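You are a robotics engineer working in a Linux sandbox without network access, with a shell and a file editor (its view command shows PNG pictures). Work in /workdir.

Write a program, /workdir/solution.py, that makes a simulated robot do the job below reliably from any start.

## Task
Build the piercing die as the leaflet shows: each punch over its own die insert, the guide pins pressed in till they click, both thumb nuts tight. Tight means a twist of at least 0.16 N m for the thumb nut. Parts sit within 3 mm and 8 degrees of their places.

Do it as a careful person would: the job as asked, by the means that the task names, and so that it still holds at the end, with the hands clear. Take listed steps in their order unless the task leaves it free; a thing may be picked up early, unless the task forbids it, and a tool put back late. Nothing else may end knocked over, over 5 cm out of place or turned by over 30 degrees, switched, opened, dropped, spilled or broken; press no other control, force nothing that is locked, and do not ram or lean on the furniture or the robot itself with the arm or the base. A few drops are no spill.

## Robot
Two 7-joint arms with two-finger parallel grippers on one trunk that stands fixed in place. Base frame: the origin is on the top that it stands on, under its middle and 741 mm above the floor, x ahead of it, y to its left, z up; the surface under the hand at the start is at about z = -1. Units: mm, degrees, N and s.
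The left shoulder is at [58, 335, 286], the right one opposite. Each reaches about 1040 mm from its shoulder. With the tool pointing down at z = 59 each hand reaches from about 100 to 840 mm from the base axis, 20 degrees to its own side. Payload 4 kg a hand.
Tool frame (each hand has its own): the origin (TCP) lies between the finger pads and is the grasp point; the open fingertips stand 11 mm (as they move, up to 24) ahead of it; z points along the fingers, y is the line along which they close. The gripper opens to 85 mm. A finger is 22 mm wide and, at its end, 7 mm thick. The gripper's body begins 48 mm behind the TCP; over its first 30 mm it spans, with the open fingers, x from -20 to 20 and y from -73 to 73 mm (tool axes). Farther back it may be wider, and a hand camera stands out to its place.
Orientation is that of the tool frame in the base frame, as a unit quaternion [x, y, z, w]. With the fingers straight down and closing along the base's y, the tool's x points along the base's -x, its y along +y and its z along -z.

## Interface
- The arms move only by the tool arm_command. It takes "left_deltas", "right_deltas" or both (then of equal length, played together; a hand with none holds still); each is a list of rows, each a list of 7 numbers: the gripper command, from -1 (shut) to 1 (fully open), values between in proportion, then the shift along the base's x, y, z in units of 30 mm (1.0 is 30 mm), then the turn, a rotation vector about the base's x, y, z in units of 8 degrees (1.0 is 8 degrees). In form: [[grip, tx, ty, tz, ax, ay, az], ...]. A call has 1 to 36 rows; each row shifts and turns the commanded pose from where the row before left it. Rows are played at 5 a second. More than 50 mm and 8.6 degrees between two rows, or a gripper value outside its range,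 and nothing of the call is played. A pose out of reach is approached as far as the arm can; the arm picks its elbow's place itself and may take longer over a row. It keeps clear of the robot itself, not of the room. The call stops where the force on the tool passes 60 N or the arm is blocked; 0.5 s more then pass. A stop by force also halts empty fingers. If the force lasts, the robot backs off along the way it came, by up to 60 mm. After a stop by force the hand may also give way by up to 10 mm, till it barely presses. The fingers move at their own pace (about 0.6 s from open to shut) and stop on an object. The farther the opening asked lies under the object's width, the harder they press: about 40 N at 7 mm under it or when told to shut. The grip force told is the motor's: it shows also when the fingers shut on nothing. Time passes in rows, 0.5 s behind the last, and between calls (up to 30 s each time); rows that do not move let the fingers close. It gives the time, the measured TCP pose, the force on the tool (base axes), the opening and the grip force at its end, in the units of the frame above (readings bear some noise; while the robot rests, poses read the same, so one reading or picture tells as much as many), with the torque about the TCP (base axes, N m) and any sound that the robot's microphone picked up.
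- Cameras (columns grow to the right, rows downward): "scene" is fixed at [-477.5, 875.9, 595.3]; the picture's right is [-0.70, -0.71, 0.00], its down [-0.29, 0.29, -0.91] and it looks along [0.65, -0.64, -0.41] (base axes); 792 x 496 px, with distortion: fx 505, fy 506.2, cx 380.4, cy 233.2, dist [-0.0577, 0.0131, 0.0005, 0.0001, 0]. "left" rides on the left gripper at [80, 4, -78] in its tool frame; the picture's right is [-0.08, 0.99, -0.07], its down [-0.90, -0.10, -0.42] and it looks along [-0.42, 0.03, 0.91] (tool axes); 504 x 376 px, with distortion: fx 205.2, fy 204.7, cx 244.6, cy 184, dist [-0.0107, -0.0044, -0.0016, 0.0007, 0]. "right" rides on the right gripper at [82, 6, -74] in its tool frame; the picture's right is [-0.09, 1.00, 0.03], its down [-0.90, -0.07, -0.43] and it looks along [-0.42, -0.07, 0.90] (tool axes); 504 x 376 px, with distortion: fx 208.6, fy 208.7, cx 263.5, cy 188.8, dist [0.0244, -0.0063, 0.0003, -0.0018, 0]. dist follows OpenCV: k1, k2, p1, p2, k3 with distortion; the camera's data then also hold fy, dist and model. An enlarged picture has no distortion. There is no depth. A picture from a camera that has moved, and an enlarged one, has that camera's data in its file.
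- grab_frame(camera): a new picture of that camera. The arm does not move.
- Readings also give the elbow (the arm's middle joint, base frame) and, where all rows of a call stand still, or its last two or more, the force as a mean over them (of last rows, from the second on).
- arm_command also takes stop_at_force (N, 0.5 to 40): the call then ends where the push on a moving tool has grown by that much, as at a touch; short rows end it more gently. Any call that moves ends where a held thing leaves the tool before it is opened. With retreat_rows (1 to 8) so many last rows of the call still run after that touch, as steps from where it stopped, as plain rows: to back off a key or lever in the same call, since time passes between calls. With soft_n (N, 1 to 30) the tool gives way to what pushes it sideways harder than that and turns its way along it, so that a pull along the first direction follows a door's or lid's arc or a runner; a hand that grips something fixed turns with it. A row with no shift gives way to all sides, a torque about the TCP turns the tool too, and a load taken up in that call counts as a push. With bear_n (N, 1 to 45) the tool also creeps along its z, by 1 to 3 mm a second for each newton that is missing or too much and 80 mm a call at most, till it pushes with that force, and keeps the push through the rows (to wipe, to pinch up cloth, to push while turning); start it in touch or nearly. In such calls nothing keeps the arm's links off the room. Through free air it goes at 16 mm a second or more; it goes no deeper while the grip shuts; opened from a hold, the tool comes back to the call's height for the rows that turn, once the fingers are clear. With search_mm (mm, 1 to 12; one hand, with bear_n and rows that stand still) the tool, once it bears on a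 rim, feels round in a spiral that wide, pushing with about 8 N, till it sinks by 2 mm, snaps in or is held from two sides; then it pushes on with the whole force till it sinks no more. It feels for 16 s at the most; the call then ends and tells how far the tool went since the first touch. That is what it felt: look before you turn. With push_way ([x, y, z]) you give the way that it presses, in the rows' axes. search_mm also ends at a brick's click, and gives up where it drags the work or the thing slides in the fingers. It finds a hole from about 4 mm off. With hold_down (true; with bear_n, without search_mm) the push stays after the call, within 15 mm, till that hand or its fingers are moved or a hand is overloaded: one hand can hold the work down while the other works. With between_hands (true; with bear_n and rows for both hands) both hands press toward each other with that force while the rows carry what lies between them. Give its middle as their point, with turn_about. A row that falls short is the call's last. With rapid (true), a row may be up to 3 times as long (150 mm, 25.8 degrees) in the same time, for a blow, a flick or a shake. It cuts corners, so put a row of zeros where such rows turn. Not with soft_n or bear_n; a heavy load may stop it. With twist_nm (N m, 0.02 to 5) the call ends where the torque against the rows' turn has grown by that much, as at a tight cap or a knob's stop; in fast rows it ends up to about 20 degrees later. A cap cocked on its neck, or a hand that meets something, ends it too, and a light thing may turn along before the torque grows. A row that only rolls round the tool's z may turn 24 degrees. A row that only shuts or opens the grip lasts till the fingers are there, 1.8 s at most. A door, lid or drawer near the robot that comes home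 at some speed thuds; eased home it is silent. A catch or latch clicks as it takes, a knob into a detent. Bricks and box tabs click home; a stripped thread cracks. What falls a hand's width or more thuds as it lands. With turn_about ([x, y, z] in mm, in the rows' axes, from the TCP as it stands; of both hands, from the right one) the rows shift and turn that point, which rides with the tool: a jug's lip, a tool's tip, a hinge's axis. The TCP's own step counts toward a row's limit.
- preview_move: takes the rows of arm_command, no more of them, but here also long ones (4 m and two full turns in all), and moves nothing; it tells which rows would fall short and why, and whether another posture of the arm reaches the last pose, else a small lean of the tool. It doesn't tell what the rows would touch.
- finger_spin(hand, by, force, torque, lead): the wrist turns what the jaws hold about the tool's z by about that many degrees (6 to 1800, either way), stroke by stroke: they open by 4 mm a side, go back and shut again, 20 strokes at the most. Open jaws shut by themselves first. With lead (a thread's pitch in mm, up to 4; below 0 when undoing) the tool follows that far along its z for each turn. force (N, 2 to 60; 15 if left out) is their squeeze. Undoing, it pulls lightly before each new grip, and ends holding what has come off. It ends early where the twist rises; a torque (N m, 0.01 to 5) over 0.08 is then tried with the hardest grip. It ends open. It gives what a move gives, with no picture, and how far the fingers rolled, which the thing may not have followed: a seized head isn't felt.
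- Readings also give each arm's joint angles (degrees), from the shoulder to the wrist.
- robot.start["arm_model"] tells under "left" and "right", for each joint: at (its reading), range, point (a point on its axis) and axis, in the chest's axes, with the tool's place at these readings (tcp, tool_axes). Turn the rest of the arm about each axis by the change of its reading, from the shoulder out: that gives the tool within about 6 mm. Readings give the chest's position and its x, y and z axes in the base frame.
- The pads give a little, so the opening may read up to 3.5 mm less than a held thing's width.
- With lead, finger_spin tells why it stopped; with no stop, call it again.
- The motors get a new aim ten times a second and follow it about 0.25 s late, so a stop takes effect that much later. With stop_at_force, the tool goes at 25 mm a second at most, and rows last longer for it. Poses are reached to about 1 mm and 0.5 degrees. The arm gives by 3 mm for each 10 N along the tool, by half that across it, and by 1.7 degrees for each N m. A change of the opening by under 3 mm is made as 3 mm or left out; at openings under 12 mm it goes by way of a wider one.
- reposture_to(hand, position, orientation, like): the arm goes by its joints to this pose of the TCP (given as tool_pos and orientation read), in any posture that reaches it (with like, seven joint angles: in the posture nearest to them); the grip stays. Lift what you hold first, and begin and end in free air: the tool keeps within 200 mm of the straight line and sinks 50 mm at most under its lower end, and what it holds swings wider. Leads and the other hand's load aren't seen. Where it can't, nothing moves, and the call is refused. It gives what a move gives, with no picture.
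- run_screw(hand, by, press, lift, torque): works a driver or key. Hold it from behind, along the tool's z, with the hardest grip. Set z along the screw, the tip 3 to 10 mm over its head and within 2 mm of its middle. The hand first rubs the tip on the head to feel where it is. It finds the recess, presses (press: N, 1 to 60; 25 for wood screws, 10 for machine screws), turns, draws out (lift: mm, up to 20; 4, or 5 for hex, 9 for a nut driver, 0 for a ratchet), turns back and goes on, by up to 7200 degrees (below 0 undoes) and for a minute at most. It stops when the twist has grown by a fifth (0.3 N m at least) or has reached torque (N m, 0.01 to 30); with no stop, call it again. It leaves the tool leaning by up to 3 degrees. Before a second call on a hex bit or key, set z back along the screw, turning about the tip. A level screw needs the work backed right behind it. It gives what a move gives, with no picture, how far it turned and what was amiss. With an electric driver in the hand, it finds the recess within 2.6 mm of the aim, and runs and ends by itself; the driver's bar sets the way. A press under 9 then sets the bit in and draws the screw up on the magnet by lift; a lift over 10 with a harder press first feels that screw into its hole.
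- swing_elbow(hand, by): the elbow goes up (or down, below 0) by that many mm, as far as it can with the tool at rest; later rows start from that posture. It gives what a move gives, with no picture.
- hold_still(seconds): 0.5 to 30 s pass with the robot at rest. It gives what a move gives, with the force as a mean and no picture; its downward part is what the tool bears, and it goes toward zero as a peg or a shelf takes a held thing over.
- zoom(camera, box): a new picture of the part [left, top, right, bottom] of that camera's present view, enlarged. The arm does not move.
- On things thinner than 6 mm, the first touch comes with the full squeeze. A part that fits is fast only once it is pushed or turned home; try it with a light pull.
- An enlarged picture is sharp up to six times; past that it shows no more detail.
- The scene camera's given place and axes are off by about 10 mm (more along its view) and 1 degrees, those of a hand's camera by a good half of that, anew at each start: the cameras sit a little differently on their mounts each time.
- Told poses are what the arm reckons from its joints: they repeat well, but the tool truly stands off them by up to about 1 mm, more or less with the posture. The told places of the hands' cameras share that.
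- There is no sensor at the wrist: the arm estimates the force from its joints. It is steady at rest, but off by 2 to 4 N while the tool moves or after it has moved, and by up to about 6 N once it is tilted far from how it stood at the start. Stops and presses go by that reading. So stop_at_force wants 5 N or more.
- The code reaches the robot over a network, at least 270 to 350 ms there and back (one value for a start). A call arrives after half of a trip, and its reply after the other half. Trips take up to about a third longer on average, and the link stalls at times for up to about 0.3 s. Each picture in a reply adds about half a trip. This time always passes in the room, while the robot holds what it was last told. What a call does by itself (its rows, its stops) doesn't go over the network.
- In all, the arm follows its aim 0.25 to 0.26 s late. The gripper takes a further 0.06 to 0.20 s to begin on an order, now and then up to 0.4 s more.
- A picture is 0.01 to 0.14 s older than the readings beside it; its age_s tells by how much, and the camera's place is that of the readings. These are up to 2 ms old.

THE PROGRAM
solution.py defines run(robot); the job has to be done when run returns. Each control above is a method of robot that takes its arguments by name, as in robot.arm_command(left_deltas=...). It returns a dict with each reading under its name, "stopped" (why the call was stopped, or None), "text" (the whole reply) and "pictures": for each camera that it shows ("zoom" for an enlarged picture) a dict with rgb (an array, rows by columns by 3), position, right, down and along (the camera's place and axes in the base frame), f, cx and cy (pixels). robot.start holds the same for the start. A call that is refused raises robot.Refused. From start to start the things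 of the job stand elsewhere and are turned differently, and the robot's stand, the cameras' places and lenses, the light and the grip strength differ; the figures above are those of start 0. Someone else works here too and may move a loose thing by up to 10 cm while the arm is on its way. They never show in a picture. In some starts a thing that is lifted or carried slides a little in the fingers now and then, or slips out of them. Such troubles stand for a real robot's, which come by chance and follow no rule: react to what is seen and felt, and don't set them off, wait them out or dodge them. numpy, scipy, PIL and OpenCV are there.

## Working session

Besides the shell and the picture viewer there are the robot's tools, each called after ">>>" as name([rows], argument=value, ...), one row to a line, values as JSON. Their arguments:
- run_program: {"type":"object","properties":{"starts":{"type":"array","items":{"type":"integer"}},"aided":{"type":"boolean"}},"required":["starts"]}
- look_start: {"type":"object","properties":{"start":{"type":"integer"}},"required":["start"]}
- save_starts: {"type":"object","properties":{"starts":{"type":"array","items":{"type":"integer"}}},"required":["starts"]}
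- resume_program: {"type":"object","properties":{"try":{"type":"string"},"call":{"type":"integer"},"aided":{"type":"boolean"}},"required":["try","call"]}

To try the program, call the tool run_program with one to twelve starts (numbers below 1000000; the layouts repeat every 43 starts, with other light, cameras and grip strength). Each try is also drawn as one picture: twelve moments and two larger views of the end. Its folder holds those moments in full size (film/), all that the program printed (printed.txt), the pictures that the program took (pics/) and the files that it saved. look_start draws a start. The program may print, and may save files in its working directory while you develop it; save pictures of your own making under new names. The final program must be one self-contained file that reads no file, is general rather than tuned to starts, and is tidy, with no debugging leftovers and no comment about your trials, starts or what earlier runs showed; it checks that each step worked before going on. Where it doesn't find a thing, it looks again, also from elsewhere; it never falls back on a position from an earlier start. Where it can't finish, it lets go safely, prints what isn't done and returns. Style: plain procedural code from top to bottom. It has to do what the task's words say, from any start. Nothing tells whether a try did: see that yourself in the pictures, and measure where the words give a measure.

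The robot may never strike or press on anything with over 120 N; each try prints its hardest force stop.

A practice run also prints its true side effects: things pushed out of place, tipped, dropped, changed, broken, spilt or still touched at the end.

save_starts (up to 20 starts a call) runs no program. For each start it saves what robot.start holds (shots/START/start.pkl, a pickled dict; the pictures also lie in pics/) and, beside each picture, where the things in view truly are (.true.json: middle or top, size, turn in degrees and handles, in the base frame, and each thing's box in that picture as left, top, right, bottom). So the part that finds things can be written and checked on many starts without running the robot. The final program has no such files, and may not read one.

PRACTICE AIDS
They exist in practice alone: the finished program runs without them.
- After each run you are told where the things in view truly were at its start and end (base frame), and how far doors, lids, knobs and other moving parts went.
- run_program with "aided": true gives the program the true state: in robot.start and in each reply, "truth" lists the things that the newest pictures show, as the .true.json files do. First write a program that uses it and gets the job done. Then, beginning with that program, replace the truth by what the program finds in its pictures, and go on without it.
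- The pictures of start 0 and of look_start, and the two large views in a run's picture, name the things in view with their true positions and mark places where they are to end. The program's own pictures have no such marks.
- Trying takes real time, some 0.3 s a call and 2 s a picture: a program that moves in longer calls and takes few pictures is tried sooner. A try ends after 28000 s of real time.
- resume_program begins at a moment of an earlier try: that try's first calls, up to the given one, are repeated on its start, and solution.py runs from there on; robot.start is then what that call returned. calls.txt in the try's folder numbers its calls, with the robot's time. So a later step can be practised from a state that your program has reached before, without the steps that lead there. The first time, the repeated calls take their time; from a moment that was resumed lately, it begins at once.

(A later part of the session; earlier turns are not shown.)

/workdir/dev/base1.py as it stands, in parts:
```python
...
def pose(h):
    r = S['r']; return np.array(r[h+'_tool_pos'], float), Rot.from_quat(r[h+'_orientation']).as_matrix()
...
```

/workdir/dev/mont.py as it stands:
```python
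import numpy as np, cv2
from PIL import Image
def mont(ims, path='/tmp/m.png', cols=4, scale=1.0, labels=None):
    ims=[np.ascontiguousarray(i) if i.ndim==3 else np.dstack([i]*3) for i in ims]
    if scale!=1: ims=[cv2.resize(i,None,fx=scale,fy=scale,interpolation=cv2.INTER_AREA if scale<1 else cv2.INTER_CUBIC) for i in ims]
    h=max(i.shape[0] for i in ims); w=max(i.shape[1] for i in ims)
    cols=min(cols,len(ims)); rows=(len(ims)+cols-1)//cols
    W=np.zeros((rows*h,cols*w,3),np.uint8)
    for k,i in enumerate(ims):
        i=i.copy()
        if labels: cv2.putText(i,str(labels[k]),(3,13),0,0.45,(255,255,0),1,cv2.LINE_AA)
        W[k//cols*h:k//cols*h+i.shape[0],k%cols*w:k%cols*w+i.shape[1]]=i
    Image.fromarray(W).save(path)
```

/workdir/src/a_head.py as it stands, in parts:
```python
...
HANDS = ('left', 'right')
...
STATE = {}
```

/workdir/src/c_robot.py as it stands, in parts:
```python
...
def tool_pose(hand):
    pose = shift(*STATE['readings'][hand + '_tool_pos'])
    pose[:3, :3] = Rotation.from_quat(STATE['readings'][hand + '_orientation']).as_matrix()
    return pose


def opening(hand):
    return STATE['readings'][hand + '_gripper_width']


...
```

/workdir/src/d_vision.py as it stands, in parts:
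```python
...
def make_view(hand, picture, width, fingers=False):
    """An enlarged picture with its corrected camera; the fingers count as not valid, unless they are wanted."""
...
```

>>> run_program(starts=[1,3,9,12,15,18], aided=true)

```text
start 1: the program ran to its end; ended at 698 s after 394 calls; force stops 0; side effects: ds die square is still touched; picture: runs/007_start1/film.png
truly, at the start (base frame, mm): die shoe middle [276.0, -94.0, 49.0], turned 98.0 degrees; small round die insert middle [174.0, 268.0, 5.0], turned 30.0 degrees; small round piercing punch middle [151.0, 152.0, 21.0], turned -4.0 degrees; square die insert middle [260.0, 265.0, 17.0], turned 100.0 degrees; square piercing punch middle [312.0, 192.0, 33.0], turned -88.0 degrees; large round die insert middle [307.0, 296.0, 17.0], turned 66.0 degrees; large round piercing punch middle [302.0, 142.0, 21.0], turned -178.0 degrees; pillar spacer middle [189.0, 364.0, 14.0], turned -68.0 degrees; urethane spring middle [467.0, 183.0, 19.0], turned -44.0 degrees; pillar collar middle [218.0, -281.0, 1.0], turned 171.0 degrees; pillar spacer middle [254.0, 150.0, 8.0], turned 180.0 degrees; urethane spring middle [553.0, 232.0, 7.0], turned -80.0 degrees; pillar collar middle [275.0, -393.0, 13.0], turned -150.0 degrees; stripper plate middle [452.0, -443.0, 18.0], turned 82.0 degrees; punch holder plate middle [533.0, -437.0, 19.0], turned -108.0 degrees; backing plate middle [361.0, -431.0, 18.0], turned 81.0 degrees
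truly, at the end (base frame, mm): die shoe middle [276.0, -94.0, 49.0], turned 98.0 degrees; small round die insert middle [281.0, -133.0, 15.0], turned 73.0 degrees; small round piercing punch middle [151.0, 152.0, 21.0], turned -4.0 degrees; square die insert middle [275.0, -94.0, 36.0], turned 96.0 degrees; square piercing punch middle [312.0, 192.0, 33.0], turned -88.0 degrees; large round die insert middle [307.0, 296.0, 17.0], turned 66.0 degrees; large round piercing punch middle [302.0, 142.0, 21.0], turned -178.0 degrees; pillar spacer middle [189.0, 364.0, 14.0], turned -68.0 degrees; urethane spring middle [467.0, 183.0, 19.0], turned -44.0 degrees; pillar collar middle [218.0, -281.0, 1.0], turned 171.0 degrees; pillar spacer middle [254.0, 150.0, 8.0], turned 180.0 degrees; urethane spring middle [553.0, 232.0, 7.0], turned -80.0 degrees; pillar collar middle [275.0, -393.0, 13.0], turned -150.0 degrees; stripper plate middle [452.0, -443.0, 18.0], turned 82.0 degrees; punch holder plate middle [533.0, -437.0, 19.0], turned -108.0 degrees; backing plate middle [361.0, -431.0, 18.0], turned 81.0 degrees
 fit_part(part, step, seat):
       ~~~~~~~~^^^^^^^^^^^^^^^^^^
  File "solution.py", line 1576, in g
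    try: r=f(*a,**k)
           ~^^^^^^^^
  File "solution.py", line 1491, in fit_part
    put_down(hand, plan['pick'] @ np.linalg.inv(plan['grip']))
                   ~~~~^^^^^^^^
KeyError: 'pick'

start 3: the program ran to its end; ended at 482 s after 240 calls; force stops 0; side effects: ds die small is still touched; picture: runs/007_start3/film.png
truly, at the start (base frame, mm): die shoe middle [269.0, -54.0, 48.0], turned 170.0 degrees; small round piercing punch middle [128.0, 186.0, 19.0], turned -114.0 degrees; square die insert middle [257.0, 327.0, 16.0], turned -106.0 degrees; square piercing punch middle [244.0, 183.0, 19.0], turned 14.0 degrees; large round die insert middle [233.0, -311.0, 16.0], turned 55.0 degrees; large round piercing punch middle [361.0, 214.0, 31.0], turned 0.0 degrees; pillar spacer middle [359.0, 349.0, 13.0], turned 128.0 degrees; urethane spring middle [189.0, 340.0, 17.0], turned -166.0 degrees; pillar collar middle [94.0, -258.0, -1.0], turned 163.0 degrees; pillar spacer middle [172.0, 179.0, 6.0], turned 112.0 degrees; urethane spring middle [443.0, 335.0, 17.0], turned -82.0 degrees; pillar collar middle [201.0, -402.0, -1.0], turned -14.0 degrees; stripper plate middle [319.0, -365.0, 17.0], turned 102.0 degrees; punch holder plate middle [471.0, -413.0, 18.0], turned 77.0 degrees; backing plate middle [414.0, -371.0, 17.0], turned 84.0 degrees; guide pin middle [295.0, 389.0, 12.0], turned -147.0 degrees
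truly, at the end (base frame, mm): die shoe middle [269.0, -53.0, 48.0], turned 170.0 degrees; small round die insert middle [310.0, -59.0, 35.0], turned -54.0 degrees; small round piercing punch middle [128.0, 186.0, 19.0], turned -114.0 degrees; square die insert middle [257.0, 327.0, 16.0], turned -106.0 degrees; square piercing punch middle [244.0, 183.0, 19.0], turned 14.0 degrees; large round die insert middle [233.0, -311.0, 16.0], turned 55.0 degrees; large round piercing punch middle [361.0, 214.0, 31.0], turned 0.0 degrees; pillar spacer middle [359.0, 349.0, 13.0], turned 128.0 degrees; urethane spring middle [189.0, 340.0, 17.0], turned -166.0 degrees; pillar collar middle [94.0, -258.0, -1.0], turned 163.0 degrees; pillar spacer middle [172.0, 179.0, 6.0], turned 112.0 degrees; urethane spring middle [443.0, 335.0, 17.0], turned -82.0 degrees; pillar collar middle [201.0, -402.0, -1.0], turned -14.0 degrees; stripper plate middle [319.0, -365.0, 17.0], turned 102.0 degrees; punch holder plate middle [471.0, -413.0, 18.0], turned 77.0 degrees; backing plate middle [414.0, -371.0, 17.0], turned 84.0 degrees
 fit_part(part, step, seat):
       ~~~~~~~~^^^^^^^^^^^^^^^^^^
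  File "solution.py", line 1576, in g
    try: r=f(*a,**k)
           ~^^^^^^^^
  File "solution.py", line 1491, in fit_part
    put_down(hand, plan['pick'] @ np.linalg.inv(plan['grip']))
                   ~~~~^^^^^^^^
KeyError: 'pick'

start 9: the program ran to its end; ended at 664 s after 328 calls; force stops 0; side effects: ds die square is still touched; picture: runs/007_start9/film.png
truly, at the start (base frame, mm): die shoe middle [377.0, 58.0, 46.0], turned 0.0 degrees; small round die insert middle [326.0, 365.0, 14.0], turned 43.0 degrees; small round piercing punch middle [251.0, 380.0, 29.0], turned -166.0 degrees; square die insert middle [303.0, 433.0, 14.0], turned 140.0 degrees; square piercing punch middle [383.0, 308.0, 29.0], turned 136.0 degrees; large round die insert middle [405.0, 183.0, 2.0], turned 71.0 degrees; large round piercing punch middle [317.0, 192.0, 17.0], turned 140.0 degrees; pillar spacer middle [228.0, 446.0, -1.0], turned -117.0 degrees; urethane spring middle [451.0, 293.0, 15.0], turned 1.0 degrees; pillar spacer middle [176.0, 270.0, -1.0], turned 7.0 degrees; urethane spring middle [356.0, 422.0, 15.0], turned -128.0 degrees; pillar collar middle [211.0, -218.0, -3.0], turned 71.0 degrees; stripper plate middle [428.0, -364.0, 15.0], turned -97.0 degrees; punch holder plate middle [335.0, -360.0, 16.0], turned 82.0 degrees; backing plate middle [260.0, -391.0, 15.0], turned -91.0 degrees; guide pin middle [433.0, 424.0, 10.0], turned -106.0 degrees
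truly, at the end (base frame, mm): die shoe middle [375.0, 55.0, 46.0], turned 0.0 degrees; small round die insert middle [336.0, 56.0, 12.0], turned 5.0 degrees; small round piercing punch middle [251.0, 380.0, 29.0], turned -166.0 degrees; square die insert middle [377.0, 53.0, 29.0], turned -2.0 degrees; square piercing punch middle [383.0, 308.0, 29.0], turned 136.0 degrees; large round die insert middle [405.0, 183.0, 2.0], turned 71.0 degrees; large round piercing punch middle [317.0, 192.0, 17.0], turned 140.0 degrees; pillar spacer middle [228.0, 446.0, -1.0], turned -117.0 degrees; urethane spring middle [451.0, 293.0, 15.0], turned 1.0 degrees; pillar spacer middle [176.0, 270.0, -1.0], turned 7.0 degrees; urethane spring middle [356.0, 422.0, 15.0], turned -128.0 degrees; pillar collar middle [211.0, -218.0, -3.0], turned 71.0 degrees; punch holder plate middle [335.0, -360.0, 16.0], turned 82.0 degrees; backing plate middle [260.0, -391.0, 15.0], turned -91.0 degrees; guide pin middle [434.0, 422.0, 10.0], turned -70.0 degrees; thumb nut middle [154.0, -365.0, 10.0], turned -150.0 degrees
 fit_part(part, step, seat):
       ~~~~~~~~^^^^^^^^^^^^^^^^^^
  File "solution.py", line 1576, in g
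    try: r=f(*a,**k)
           ~^^^^^^^^
  File "solution.py", line 1491, in fit_part
    put_down(hand, plan['pick'] @ np.linalg.inv(plan['grip']))
                   ~~~~^^^^^^^^
KeyError: 'pick'

start 12: the program ran to its end; ended at 444 s after 209 calls; force stops 0; side effects: ds die small is still touched; picture: runs/007_start12/film.png
truly, at the start (base frame, mm): die shoe middle [299.0, -169.0, 47.0], turned -157.0 degrees; small round die insert middle [206.0, 316.0, 3.0], turned 102.0 degrees; small round piercing punch middle [235.0, 113.0, 18.0], turned 152.0 degrees; square die insert middle [301.0, 333.0, 15.0], turned 16.0 degrees; square piercing punch middle [322.0, 131.0, 30.0], turned -1.0 degrees; large round die insert middle [188.0, -426.0, 15.0], turned -142.0 degrees; large round piercing punch middle [379.0, 95.0, 18.0], turned -32.0 degrees; pillar spacer middle [196.0, 197.0, 0.0], turned 111.0 degrees; urethane spring middle [171.0, -358.0, 16.0], turned 3.0 degrees; pillar spacer middle [471.0, 319.0, 12.0], turned 167.0 degrees; urethane spring middle [494.0, 231.0, 16.0], turned 122.0 degrees; pillar collar middle [313.0, 236.0, 10.0], turned 117.0 degrees; stripper plate middle [413.0, -477.0, 16.0], turned 61.0 degrees; punch holder plate middle [320.0, -462.0, 17.0], turned 74.0 degrees; backing plate middle [245.0, -436.0, 16.0], turned -104.0 degrees; guide pin middle [559.0, 305.0, 11.0], turned 156.0 degrees
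truly, at the end (base frame, mm): die shoe middle [299.0, -170.0, 47.0], turned -157.0 degrees; small round die insert middle [335.0, -154.0, 36.0], turned 70.0 degrees; small round piercing punch middle [235.0, 113.0, 18.0], turned 152.0 degrees; square die insert middle [301.0, 333.0, 15.0], turned 16.0 degrees; square piercing punch middle [322.0, 131.0, 30.0], turned -1.0 degrees; large round die insert middle [188.0, -426.0, 15.0], turned -142.0 degrees; large round piercing punch middle [379.0, 95.0, 18.0], turned -32.0 degrees; pillar spacer middle [196.0, 197.0, 0.0], turned 111.0 degrees; urethane spring middle [171.0, -358.0, 16.0], turned 3.0 degrees; pillar spacer middle [471.0, 319.0, 12.0], turned 167.0 degrees; urethane spring middle [494.0, 231.0, 16.0], turned 122.0 degrees; pillar collar middle [313.0, 236.0, 10.0], turned 117.0 degrees; stripper plate middle [413.0, -477.0, 16.0], turned 61.0 degrees; punch holder plate middle [320.0, -462.0, 17.0], turned 74.0 degrees; backing plate middle [245.0, -436.0, 16.0], turned -104.0 degrees; guide pin middle [559.0, 305.0, 11.0], turned 156.0 degrees
 fit_part(part, step, seat):
       ~~~~~~~~^^^^^^^^^^^^^^^^^^
  File "solution.py", line 1576, in g
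    try: r=f(*a,**k)
           ~^^^^^^^^
  File "solution.py", line 1491, in fit_part
    put_down(hand, plan['pick'] @ np.linalg.inv(plan['grip']))
                   ~~~~^^^^^^^^
KeyError: 'pick'

start 15: the program ran to its end; ended at 439 s after 224 calls; force stops 0; side effects: ds die small is still touched; picture: runs/007_start15/film.png
truly, at the start (base frame, mm): die shoe middle [340.0, -196.0, 50.0], turned -13.0 degrees; small round die insert middle [174.0, 191.0, 6.0], turned 91.0 degrees; small round piercing punch middle [362.0, 98.0, 34.0], turned 25.0 degrees; square die insert middle [260.0, 204.0, 18.0], turned -109.0 degrees; square piercing punch middle [223.0, 174.0, 34.0], turned 163.0 degrees; large round die insert middle [324.0, -581.0, 18.0], turned 50.0 degrees; large round piercing punch middle [285.0, 14.0, 5.0], turned 26.0 degrees; pillar spacer middle [486.0, 165.0, 15.0], turned 150.0 degrees; urethane spring middle [244.0, 43.0, 20.0], turned -167.0 degrees; pillar spacer middle [316.0, 147.0, 15.0], turned -152.0 degrees; urethane spring middle [526.0, 75.0, 20.0], turned -17.0 degrees; pillar collar middle [240.0, -437.0, 1.0], turned -132.0 degrees; stripper plate middle [394.0, -547.0, 19.0], turned 93.0 degrees; punch holder plate middle [524.0, -502.0, 20.0], turned 93.0 degrees; backing plate middle [460.0, -526.0, 19.0], turned 96.0 degrees; guide pin middle [481.0, 221.0, 14.0], turned -135.0 degrees
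truly, at the end (base frame, mm): die shoe middle [340.0, -195.0, 50.0], turned -13.0 degrees; small round die insert middle [304.0, -190.0, 61.0], turned 123.0 degrees; small round piercing punch middle [362.0, 98.0, 34.0], turned 25.0 degrees; square piercing punch middle [223.0, 174.0, 34.0], turned 163.0 degrees; large round die insert middle [324.0, -581.0, 18.0], turned 50.0 degrees; large round piercing punch middle [285.0, 14.0, 5.0], turned 26.0 degrees; pillar spacer middle [486.0, 165.0, 15.0], turned 150.0 degrees; urethane spring middle [244.0, 43.0, 20.0], turned -167.0 degrees; pillar collar middle [130.0, -474.0, 1.0], turned -110.0 degrees; pillar spacer middle [316.0, 147.0, 15.0], turned -152.0 degrees; urethane spring middle [526.0, 75.0, 20.0], turned -17.0 degrees; pillar collar middle [240.0, -437.0, 1.0], turned -132.0 degrees; stripper plate middle [394.0, -547.0, 19.0], turned 93.0 degrees; punch holder plate middle [524.0, -502.0, 20.0], turned 93.0 degrees; backing plate middle [460.0, -526.0, 19.0], turned 96.0 degrees; guide pin middle [481.0, 221.0, 14.0], turned -135.0 degrees
 fit_part(part, step, seat):
       ~~~~~~~~^^^^^^^^^^^^^^^^^^
  File "solution.py", line 1576, in g
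    try: r=f(*a,**k)
           ~^^^^^^^^
  File "solution.py", line 1491, in fit_part
    put_down(hand, plan['pick'] @ np.linalg.inv(plan['grip']))
                   ~~~~^^^^^^^^
KeyError: 'pick'

start 18: the program ran to its end; ended at 673 s after 335 calls; force stops 0; side effects: ds die square is still touched; picture: runs/007_start18/film.png
truly, at the start (base frame, mm): die shoe middle [242.0, 82.0, 52.0], turned 160.0 degrees; small round die insert middle [156.0, 349.0, 20.0], turned 81.0 degrees; small round piercing punch middle [175.0, 405.0, 36.0], turned 15.0 degrees; square die insert middle [277.0, 250.0, 8.0], turned 179.0 degrees; square piercing punch middle [217.0, 410.0, 36.0], turned 60.0 degrees; large round die insert middle [340.0, 397.0, 20.0], turned 30.0 degrees; large round piercing punch middle [346.0, 324.0, 36.0], turned -92.0 degrees; pillar spacer middle [194.0, 253.0, 9.0], turned -43.0 degrees; urethane spring middle [427.0, 524.0, 22.0], turned -159.0 degrees; pillar collar middle [174.0, -267.0, 4.0], turned 157.0 degrees; pillar spacer middle [89.0, 421.0, 5.0], turned 30.0 degrees; urethane spring middle [472.0, 332.0, 22.0], turned -60.0 degrees; stripper plate middle [478.0, -307.0, 21.0], turned -82.0 degrees; punch holder plate middle [405.0, -295.0, 22.0], turned 96.0 degrees; backing plate middle [334.0, -326.0, 21.0], turned -92.0 degrees; guide pin middle [396.0, 476.0, 16.0], turned 27.0 degrees
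truly, at the end (base frame, mm): die shoe middle [241.0, 75.0, 52.0], turned 160.0 degrees; small round die insert middle [278.0, 62.0, 19.0], turned -154.0 degrees; small round piercing punch middle [175.0, 405.0, 36.0], turned 15.0 degrees; square die insert middle [243.0, 77.0, 37.0], turned 68.0 degrees; square piercing punch middle [217.0, 410.0, 36.0], turned 60.0 degrees; large round die insert middle [340.0, 397.0, 20.0], turned 30.0 degrees; large round piercing punch middle [346.0, 324.0, 36.0], turned -92.0 degrees; pillar spacer middle [194.0, 253.0, 9.0], turned -43.0 degrees; urethane spring middle [427.0, 524.0, 22.0], turned -159.0 degrees; pillar spacer middle [89.0, 421.0, 5.0], turned 30.0 degrees; urethane spring middle [472.0, 332.0, 22.0], turned -60.0 degrees; stripper plate middle [478.0, -307.0, 21.0], turned -82.0 degrees; punch holder plate middle [405.0, -295.0, 22.0], turned 96.0 degrees; backing plate middle [334.0, -326.0, 21.0], turned -92.0 degrees; guide pin middle [399.0, 475.0, 16.0], turned -20.0 degrees; thumb nut middle [195.0, -389.0, 4.0], turned -15.0 degrees
 fit_part(part, step, seat):
       ~~~~~~~~^^^^^^^^^^^^^^^^^^
  File "solution.py", line 1576, in g
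    try: r=f(*a,**k)
           ~^^^^^^^^
  File "solution.py", line 1491, in fit_part
    put_down(hand, plan['pick'] @ np.linalg.inv(plan['grip']))
                   ~~~~^^^^^^^^
KeyError: 'pick'
```

```bash
cd /workdir; cat > dev/lg.sh <<'E'
#!/bin/bash
# lg.sh run_start from to
awk -v a=${2:-0} -v b=${3:-99999} '$1+0>=a && $1+0<=b && $1 ~ /^[0-9]/' /workdir/runs/$1/log.txt | sed -E 's/np.float64//g; s/array//g; s/stopped in row [0-9]+ \((left|right) hand\): //; s/the force on the tool changed by as much.*/TOUCH/; s/; the commanded pose.*//; s/the (left|right) tool went since the first touch/went/; s/stop_at_force/saf/' | grep -v "travel .* True" | cut -c1-${W:-210}
E
chmod +x dev/lg.sh; grep -h "calibrate\|missing\|END" runs/007*/log.txt | sed 's/np.float64//g; s/array//g' | cut -c1-170; dev/lg.sh 007_start3 125 215
```

```text
  34   60.9  calibrate left -> True (([ 8.5, -9.4, -1. , -0. ,  0.1,  0. ]), (1.0), '<shoe [277.0 -95.0 15.4 t0.0 h98.3] m0.72/2020>') 
  81  132.4  calibrate right -> True (([-6.1,  4.2, 12. , -0.4,  0.4, -0.1]), (0.9998), '<shoe [276.0 -94.5 15.9 t0.0 h98.5] m0.72/2020>') cpu1
 145  189.8  find_parts (v36 v44 v52 v60) (small insert square insert large insert guide pin) (20 -814.5) (680 565.5) -> () missing []
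 394  697.5 END cpu 36 MB 184 built 1
  34   66.1  calibrate left -> True (([-0.6,  2.9,  7.6, -0.4,  0.2,  0.3]), (1.0006), '<shoe [298.2 -168.9 13.7 t0.0 h-157.3] m0.74/1711>') 
  81  152.0  calibrate right -> True (([-0.1,  2.4, -6.9,  0. ,  0.1, -0.3]), (1.0026), '<shoe [299.4 -168.9 13.1 t0.0 h-157.2] m0.74/1711>') cpu1
 145  224.3  find_parts (v36 v44 v52 v60) (small insert square insert large insert guide pin) (20 -888.9) (680 491.1) -> () missing []
 209  443.7 END cpu 33 MB 190 built 0
  34   65.7  calibrate left -> True (([-6.7, -4.1, -3.9,  0.1,  0.4,  0.1]), (1.0001), '<shoe [340.2 -196.4 17.0 t0.0 h-12.7] m0.73/1977>') 
  81  151.1  calibrate right -> True (([-7.3, -1.9,  6.4, -0.7,  0.3, -0.1]), (1.0021), '<shoe [341.5 -196.3 17.1 t0.0 h-12.2] m0.73/1977>') cpu1
 145  220.1  find_parts (v36 v44 v52 v60) (small insert square insert large insert guide pin) (20 -916.3) (680 463.7) -> () missing []
 224  439.1 END cpu 35 MB 189 built 0
  34   63.2  calibrate left -> True (([ 2.4, -0.8,  8.4, -0.2, -0.1,  0.2]), (1.0004), '<shoe [242.4 81.6 18.5 t0.0 h160.4] m0.85/1962>') 
  97  156.8  calibrate right -> True (([-2.1,  2.1,  0.7, -0.3,  0.1,  0.3]), (1.0002), '<shoe [241.7 81.2 18.9 t0.0 h160.3] m0.85/1962>') cpu1
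 145  215.6  find_parts (v36 v44 v52 v60) (small insert square insert large insert guide pin) (20 -638.8) (680 741.2) -> () missing []
 335  673.2 END cpu 33 MB 186 built 1
  34   61.7  calibrate left -> True (([ 10.6,  -0.2, -16.3,   0.1,  -0.1,   0.6]), (1.0008), '<shoe [268.7 -54.5 14.9 t0.0 h169.6] m0.84/1824>') 
  97  147.3  calibrate right -> True (([-8.8,  2.4, 13.6, -0.6,  0.4,  0.5]), (0.9981), '<shoe [268.6 -54.9 14.7 t0.0 h169.8] m0.84/1824>') cpu1
 145  186.6  find_parts (v36 v44 v52 v60) (small insert square insert large insert guide pin) (20 -774.9) (680 605.1) -> () missing []
 240  482.2 END cpu 37 MB 186 built 0
  34   66.7  calibrate left -> True (([-4.1,  0.8,  8.2,  0.4, -0.1, -0.3]), (1.0008), '<shoe [377.0 57.8 12.1 t0.0 h0.3] m0.82/1951>') 
  97  159.9  calibrate right -> True (([ 6.3,  0. , -2.9,  0.3,  0.4, -0.3]), (1.0), '<shoe [377.3 58.1 12.2 t0.0 h0.3] m0.82/1951>') cpu1
 145  217.2  find_parts (v36 v44 v52 v60) (small insert square insert large insert guide pin) (20 -661.9) (680 718.1) -> () missing []
 328  663.6 END cpu 32 MB 190 built 1
 145  186.6  find_fixture parts board (v36 v44 v52 v60) (370 295.1 4.7) (150 180) range(-30, 31, 3) -> <parts board [321.7 322.9 3.6 t0.0 h4.2] m0.79/11235>  
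 145  186.6  find_fixture plate board (v36 v44 v52 v60) (370 -404.9 4.7) (150 180) range(-30, 31, 3) -> <plate board [384.7 -385.5 3.7 t0.0 h-8.7] m0.59/11050>  
 145  186.6  find_fixture leaflet (v36 v44 v52 v60) (520 -54.9 -0.3) (110 180) arr -> <leaflet [491.3 -23.3 -0.5 t60.1 h3.2] m0.94/2360>  
 145  186.6  find_parts (v36 v44 v52 v60) (small insert square insert large insert guide pin) (20 -774.9) (680 605.1) -> () missing []
 145  186.6 < explore -> None  cpu33
 145  186.6 > do_step (small insert (-39 0 -1) 0)
 145  186.6  > fit_part <small insert [141.9 292.3 3.7 t0.0 h-0.7] m0.77/679> (small insert (-39 0 -1) 0) fn
 145  186.6   > pick_up <small insert [141.9 292.3 3.7 t0.0 h-0.7] m0.77/679> fn
 149  228.9    recheck <small insert [141.9 292.3 3.7 t0.0 h-0.7] m0.77/679> (v149) -> True <small insert [140.9 292.0 3.7 t0.0 h-0.7] m0.91/160> 
 153  235.7     . arm {'saf': 8} [146.4, 289.9, 29.9] F [1.3, -1.3, 1.7] M 0.11 w 33.5
 154  235.7    recheck <small insert [140.9 292.0 3.7 t0.0 h-15.7] m0.91/160> (v149 v154) -> True <small insert [140.9 292.2 3.8 t0.0 h-15.5] m0.89/307> 
 161  245.5   < pick_up -> <plan right c10.5 w22 gap12 grip[5.7 -0.0 26.6 t155.0 h0.0] target[307.0 -61.8 16.7 t0.0 h109.8]>  
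 161  245.5   > line_up right [-39.0 -0.0 2.0 t0.0 h-60.0] 9.0
 165  255.3    check_grip right -> True <small insert [3.4 -0.1 27.3 t155.5 h0.0] m0.87/126> 
 166  255.3    locate_shoe (v166) (<small insert [307.6 -64.4 49.8 t0.7 h110.0] m0.87/126>) -> True <shoe [268.7 -54.7 15.2 t0.0 h169.8] m0.74/999> 
 168  257.4    check_grip right -> True <small insert [4.0 0.0 27.2 t155.6 h-0.0] m0.85/126> 
 169  257.4    locate_shoe (v169) (<small insert [307.1 -61.1 32.3 t0.1 h109.4] m0.85/126>) -> True <shoe [268.7 -54.5 15.3 t0.0 h169.8] m0.72/945> 
 174  264.6   < line_up -> True  
 174  264.6   > lower right [-39.0 -0.0 2.0 t0.0 h-60.0] 9.0
 175  266.4     . arm {'saf': 9} [304.3, -55.2, 52.0] F [0.3, 3.0, 1.9] M 0.16 w 21.6 TOUCH
 176  283.8     . arm {'bear_n': 12, 'search_mm': 2.5} [305.2, -56.8, 46.2] F [1.2, 9.0, 6.0] M -0.13 w 21.6 went: [0.5, -1.7, -5.8]
 177  285.0     . arm {'saf': 9} [305.2, -56.8, 46.2] F [-0.7, 7.2, 13.5] M -0.1 w 21.6
 178  302.0     . arm {'bear_n': 12, 'search_mm': 2.5} [305.6, -56.8, 44.7] F [1.8, 6.3, 6.9] M 0.33 w 21.6 went: [0.4, 0.0, -1.7]
 178  302.0   < lower -> True  
 181  305.3    locate_shoe (v181) () -> True <shoe [269.0 -54.4 15.5 t0.0 h169.8] m0.72/1064> 
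 182  305.3   seen_in_place right (small insert (-39 0 -1) 0) -> <small insert [-39.0 -0.0 4.0 t0.9 h0.0] m0.90/132>  
 182  305.3  < fit_part -> False  
 182  305.3  > fit_part <small insert [307.4 -61.3 19.5 t0.9 h169.8] m0.90/132> (small insert (-39 0 -1) 0) fn
 182  305.3   > pick_up <small insert [307.4 -61.3 19.5 t0.9 h169.8] m0.90/132> fn
 188  323.6    recheck <small insert [307.4 -61.3 19.5 t0.9 h169.8] m0.90/132> (v188) -> True <small insert [307.1 -61.7 19.0 t0.0 h169.7] m0.92/136> 
 190  328.1     . arm {'saf': 8} [307.4, -61.6, 46.1] F [0.5, 0.8, -0.8] M 0.17 w 34.3
 191  328.1    recheck <small insert [307.1 -61.7 19.0 t0.0 h-40.3] m0.92/136> (v188 v191) -> True <small insert [307.1 -61.8 19.1 t0.0 h-40.3] m0.87/268> 
 193  331.7   < pick_up -> <plan left c3.6 w22 gap12 grip[0.0 -0.0 27.1 t180.0 h-0.0] target[307.4 -61.3 14.5 t0.0 h-40.3]>  
 193  331.7   > line_up left [-39.0 0.0 -1.0 t0.0 h150.0] 12.0
 195  332.7    check_grip left -> True <small insert [-1.3 0.0 29.0 t179.3 h0.0] m0.84/129> 
 196  332.7    locate_shoe (v196) (<small insert [307.1 -60.4 49.9 t0.6 h-39.9] m0.84/129>) -> True <shoe [268.3 -53.6 14.9 t0.0 h169.9] m0.72/999> 
 198  334.8    check_grip left -> True <small insert [-2.2 -0.1 28.9 t179.2 h0.0] m0.86/130> 
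 199  334.8    locate_shoe (v199) (<small insert [305.9 -60.2 31.3 t0.3 h-39.9] m0.86/130>) -> True <shoe [268.3 -53.7 14.9 t0.0 h169.9] m0.69/905> 
 204  341.9   < line_up -> True  
 204  341.9   > lower left [-39.0 0.0 -1.0 t0.0 h150.0] 12.0
 205  343.8     . arm {'saf': 9} [308.4, -61.0, 53.8] F [1.3, -0.4, 0.1] M -0.02 w 21.9 TOUCH
 206  361.0     . arm {'bear_n': 12, 'search_mm': 2.5} [306.0, -60.3, 47.7] F [6.5, 0.8, 7.8] M 0.16 w 21.9 went: [-2.7, 0.9, -5.9]
 207  362.6     . arm {'saf': 9} [305.8, -60.2, 47.6] F [3.9, -1.7, 2.0] M 0.19 w 21.9 TOUCH
 208  380.0     . arm {'bear_n': 12, 'search_mm': 2.5} [306.2, -60.4, 46.1] F [0.4, 2.2, 8.7] M 0.14 w 21.9 went: [0.5, -0.2, -1.5]
 208  380.0   < lower -> False  
 209  381.7   > line_up left [-39.0 0.0 -1.0 t0.0 h150.0] 12.0
 211  382.8    check_grip left -> True <small insert [-1.6 0.6 28.8 t179.9 h0.0] m0.82/130> 
 212  382.8    locate_shoe (v212) (<small insert [306.2 -60.4 50.4 t0.8 h-40.1] m0.82/130>) -> True <shoe [268.0 -53.7 15.0 t0.0 h169.9] m0.73/1014> 
 214  384.8    check_grip left -> True <small insert [-1.8 0.4 28.8 t180.0 h0.0] m0.86/130> 
 215  384.8    locate_shoe (v215) (<small insert [306.7 -60.2 32.0 t0.2 h-40.1] m0.86/130>) -> True <shoe [268.0 -53.9 15.0 t0.0 h169.9] m0.69/901> 
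```

```bash
cd /workdir; for r in 1 9 18; do echo == $r; dev/lg.sh 007_start$r 146 290 | grep -A5 "> lower" | grep -v "^--" | head -24 | cut -c14-150; done; cat > dev/rp.py <<'E'
exec(open('/workdir/dev/lib.py').read())
def rec(run):
    out=[None]; f=open(f'/workdir/runs/{run}/rec.pkl','rb')
    try:
        while 1: out.append(pickle.load(f))
    except Exception: return out
def snap(run,k=0):
    n,S=pickle.load(open(f'/workdir/runs/{run}/snap{k:02d}.pkl','rb')); STATE.update(S); return n
def dec(r): return dict(r,pictures={c:dict(p,rgb=cv2.imdecode(p['rgb'],1)) for c,p in r['pictures'].items()})
def upto(R,n):
    for c,r in R[1:n+1]:
        if r: STATE['readings'].update(r)
def view(R,n,fingers=False):
    upto(R,n); p=dec(R[n][1])['pictures']['zoom']; h=min(HANDS,key=lambda h:np.linalg.norm(tool_pose(h)[:3,3]-p['position']))
    return make_view(h,p,opening(h),fingers)
class Replay:
    class Refused(Exception): pass
    def __init__(s,R,n,end=10**9): s.R=R; s.n=n; s.end=end
    def __getattr__(s,name):
        def f(**a):
            s.n+=1
            if s.n>=len(s.R) or s.n>s.end or s.R[s.n][0]!=name: raise StopIteration((s.n,name))
            if s.R[s.n][1] is None: raise s.Refused()
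            return dec(s.R[s.n][1])
        return f
E
cd dev; python - <<'E'
exec(open('rp.py').read())
R=rec('007_start3'); snap('007_start3'); N=[154,168,169,182,191,198,199,188]
mont([view(R,n)['image'][...,:3] for n in N],cols=4,labels=N,scale=.8)
E
```

```text
== 1
 > lower right [-39.0 0.0 2.0 t0.0 h-45.0] 9.0
   . arm {'saf': 9} [284.9, -128.7, 54.2] F [-1.4, -1.4, 0.8] M -0.27 w 21.6 head pan, tilt: [-10.7, 60.7] TOUCH
   . arm {'bear_n': 12, 'search_mm': 2.5} [282.9, -129.8, 46.4] F [0.1, -1.2, 0.2] M -0.14 w 21.6 went: [-2.0, -1.3, -7.7] head pan, tilt
 < lower -> True  
  . arm {} [282.9, -129.8, 46.3] F [-0.5, -1.3, 0.0] M -0.12 w 29.6 head pan, tilt: [-10.7, 60.7]
  . arm {} [282.7, -130.0, 89.1] F [0.3, -2.3, -1.0] M -0.2 w 29.6 head pan, tilt: [-10.7, 60.7]
 > lower left [-39.0 -0.0 -1.0 t0.0 h-165.1] 12.0
   . arm {'saf': 9} [284.2, -135.0, 54.3] F [0.8, -0.5, 1.7] M -0.15 w 21.6 head pan, tilt: [-10.7, 60.7] TOUCH
   . arm {'bear_n': 12, 'search_mm': 2.5} [282.6, -132.0, 46.8] F [-0.5, 2.9, 1.0] M 0.1 w 21.6 went: [-1.5, 3.2, -7.7] head pan, tilt: [
   . arm {'saf': 9} [282.6, -132.0, 46.8] F [-1.4, 4.9, 6.6] M 0.0 w 21.6 head pan, tilt: [-10.7, 60.7]
   . arm {'bear_n': 12, 'search_mm': 2.5} [282.8, -131.6, 42.6] F [-1.7, -6.6, 9.6] M -0.24 w 21.6 went: [0.0, 0.4, -4.0] head pan, tilt:
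 < lower -> True  
 > lower left [-39.0 0.0 -1.0 t0.0 h-165.1] 12.0
   . arm {'saf': 9} [284.3, -135.3, 55.7] F [-1.0, 1.0, 0.7] M -0.15 w 21.9 head pan, tilt: [-10.7, 60.7] TOUCH
   . arm {'bear_n': 12, 'search_mm': 2.5} [282.7, -132.7, 49.6] F [-1.0, 1.2, 0.6] M -0.14 w 21.9 went: [-1.6, 3.0, -5.8] head pan, tilt:
   . arm {'saf': 9} [282.7, -132.7, 49.6] F [-1.8, 4.0, 7.9] M -0.14 w 21.9 head pan, tilt: [-10.7, 60.7]
   . arm {'bear_n': 12, 'search_mm': 2.5} [283.3, -132.1, 45.7] F [-7.2, -1.2, 10.0] M 0.02 w 21.9 went: [0.4, 0.4, -4.1] head pan, tilt:
 < lower -> True  
 > lower left [-39.0 0.0 -1.0 t0.0 h-165.0] 12.0
   . arm {'saf': 9} [283.7, -134.8, 55.2] F [-1.3, 1.4, -0.2] M -0.06 w 21.9 head pan, tilt: [-10.7, 60.7] TOUCH
   . arm {'bear_n': 12, 'search_mm': 2.5} [281.5, -132.6, 49.5] F [-0.8, 0.6, 0.6] M -0.04 w 21.9 went: [-2.2, 2.3, -5.7] head pan, tilt:
   . arm {'saf': 9} [281.5, -132.6, 49.5] F [-0.9, 0.4, 0.4] M 0.0 w 21.9 head pan, tilt: [-10.7, 60.7] TOUCH
   . arm {'bear_n': 12, 'search_mm': 2.5} [282.2, -132.3, 45.3] F [-2.1, 1.1, 8.4] M -0.2 w 21.9 went: [0.4, 0.4, -4.2] head pan, tilt: [
 < lower -> True  
== 9
 > lower left [-39.0 0.0 2.0 t0.0 h-45.0] 9.0
   . arm {'saf': 9} [342.2, 53.0, 49.8] F [0.0, -1.3, 0.5] M 0.07 w 22.1 TOUCH
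   . arm {'bear_n': 12, 'search_mm': 2.5} [346.7, 49.6, 49.6] F [2.7, -1.7, 6.9] M 0.11 w 22.1 went: [4.7, -3.1, -0.1]
   . arm {'saf': 9} [346.0, 50.4, 49.9] F [0.5, -0.7, 0.8] M 0.07 w 22.1 TOUCH
   . arm {'bear_n': 12, 'search_mm': 2.5} [343.2, 49.2, 49.6] F [-0.7, -3.2, 8.0] M 0.04 w 22.1 went: [-2.4, -0.4, 0.0]
 < lower -> False  
 > lower left [-39.0 0.0 2.0 t0.0 h-45.0] 9.0
   . arm {'saf': 9} [342.5, 52.2, 49.6] F [-0.6, -0.6, 1.4] M 0.09 w 22.1 TOUCH
   . arm {'bear_n': 12, 'search_mm': 2.5} [340.5, 55.9, 43.8] F [-0.4, -1.2, 0.1] M 0.14 w 22.1 went: [-1.9, 3.9, -5.8] it sank and bears
 < lower -> True  
  locate_shoe (v189) () -> True <shoe [377.0 57.8 13.0 t0.0 h0.4] m0.75/1308> 
 seen_in_place left (small insert (-39 0 -1) 0) -> <small insert [-38.9 0.1 6.0 t0.9 h-0.0] m0.89/136>  
 > lower right [-39.0 0.0 -1.0 t0.0 h30.0] 12.0
   . arm {'saf': 9} [339.0, 58.3, 51.2] F [0.1, -1.8, -1.0] M -0.05 w 22.1 TOUCH
   . arm {'bear_n': 12, 'search_mm': 2.5} [337.3, 57.3, 44.4] F [0.5, -1.0, -0.4] M -0.12 w 22.1 went: [-1.6, -1.2, -6.6] it sank and bea
   . arm {'saf': 9} [337.3, 57.3, 44.4] F [0.7, -1.2, -0.4] M -0.01 w 22.1 TOUCH
   . arm {'bear_n': 12, 'search_mm': 2.5} [337.3, 58.0, 39.5] F [1.3, -6.6, 8.6] M -0.14 w 22.1 went: [0.0, 0.7, -5.0]
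 < lower -> True  
 > lower left [-0.0 -0.0 2.0 t0.0 h-90.0] 9.0
   . arm {'saf': 9} [377.1, 52.2, 52.2] F [0.6, -1.5, 2.0] M 0.24 w 24.1 TOUCH
   . arm {'bear_n': 12, 'search_mm': 2.5} [376.8, 54.4, 46.8] F [1.3, -1.2, 2.4] M 0.26 w 24.1 went: [-0.5, 2.4, -5.4] it sank and bears 
   . arm {'saf': 9} [376.8, 54.5, 46.8] F [0.3, -0.3, 8.9] M 0.22 w 24.1
   . arm {'bear_n': 12, 'search_mm': 2.5} [377.4, 54.1, 43.5] F [-1.7, 0.8, 10.0] M 0.16 w 24.1 went: [0.6, -0.4, -3.6]
 < lower -> True  
== 18
 > lower right [-39.0 0.0 2.0 t0.0 h-45.0] 9.0
   . arm {'saf': 9} [275.6, 74.8, 57.5] F [0.7, 0.2, 2.1] M -0.06 w 21.9 TOUCH
   . arm {'bear_n': 12, 'search_mm': 2.5} [277.0, 71.3, 49.9] F [1.8, -0.1, 2.0] M -0.11 w 21.9 went: [1.7, -3.5, -7.6] it sank and bears
 < lower -> True  
  locate_shoe (v177) () -> True <shoe [241.8 81.2 19.6 t0.0 h160.3] m0.72/1333> 
 seen_in_place right (small insert (-39 0 -1) 0) -> <small insert [-39.0 -0.0 4.8 t0.7 h0.0] m0.88/136>  
 > lower right [-39.0 0.0 -1.0 t0.0 h-150.0] 12.0
   . arm {'saf': 9} [279.1, 68.5, 58.4] F [2.0, -0.7, 2.1] M -0.07 w 21.9 TOUCH
   . arm {'bear_n': 12, 'search_mm': 2.5} [276.8, 68.3, 50.9] F [2.5, 0.1, 1.4] M -0.06 w 21.9 went: [-2.5, -0.2, -7.4] it sank and bears
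   . arm {'saf': 9} [276.8, 68.3, 50.9] F [2.1, -0.5, 2.9] M -0.06 w 21.9 TOUCH
   . arm {'bear_n': 12, 'search_mm': 2.5} [277.4, 67.9, 47.0] F [-3.7, 0.1, 7.2] M 0.11 w 21.9 went: [0.6, -0.4, -4.0]
 < lower -> True  
 > lower right [-39.0 -0.0 -1.0 t0.0 h-149.9] 12.0
   . arm {'saf': 9} [278.0, 68.2, 55.4] F [0.0, -0.6, -1.6] M -0.01 w 21.6 TOUCH
   . arm {'bear_n': 12, 'search_mm': 2.5} [277.3, 68.8, 50.1] F [0.1, -0.1, -0.2] M -0.08 w 21.6 went: [-0.6, 0.4, -3.7] it sank and bear
   . arm {'saf': 9} [277.3, 68.7, 50.1] F [0.3, 0.0, 1.0] M -0.06 w 21.6 TOUCH
   . arm {'bear_n': 12, 'search_mm': 2.5} [277.4, 69.0, 46.1] F [2.7, -4.4, 6.8] M 0.07 w 21.6 went: [0.0, 0.0, -4.0]
 < lower -> True  
 > lower right [0.0 0.0 -1.0 t0.0 h180.0] 12.0
   . arm {'saf': 9} [242.5, 81.6, 57.4] F [0.0, -2.1, 2.4] M 0.11 w 24.0 TOUCH
   . arm {'bear_n': 12, 'search_mm': 2.5} [240.6, 81.6, 52.2] F [0.6, -1.3, 2.9] M 0.05 w 24.0 went: [-1.9, -0.1, -5.0] it sank and bears
   . arm {'saf': 9} [240.6, 81.6, 52.2] F [0.6, -1.3, 2.8] M 0.04 w 24.0 TOUCH
   . arm {'bear_n': 12, 'search_mm': 2.5} [241.3, 81.6, 48.8] F [-3.2, 2.7, 5.2] M 0.1 w 24.0 went: [0.6, -0.2, -3.6]
 < lower -> False  
```

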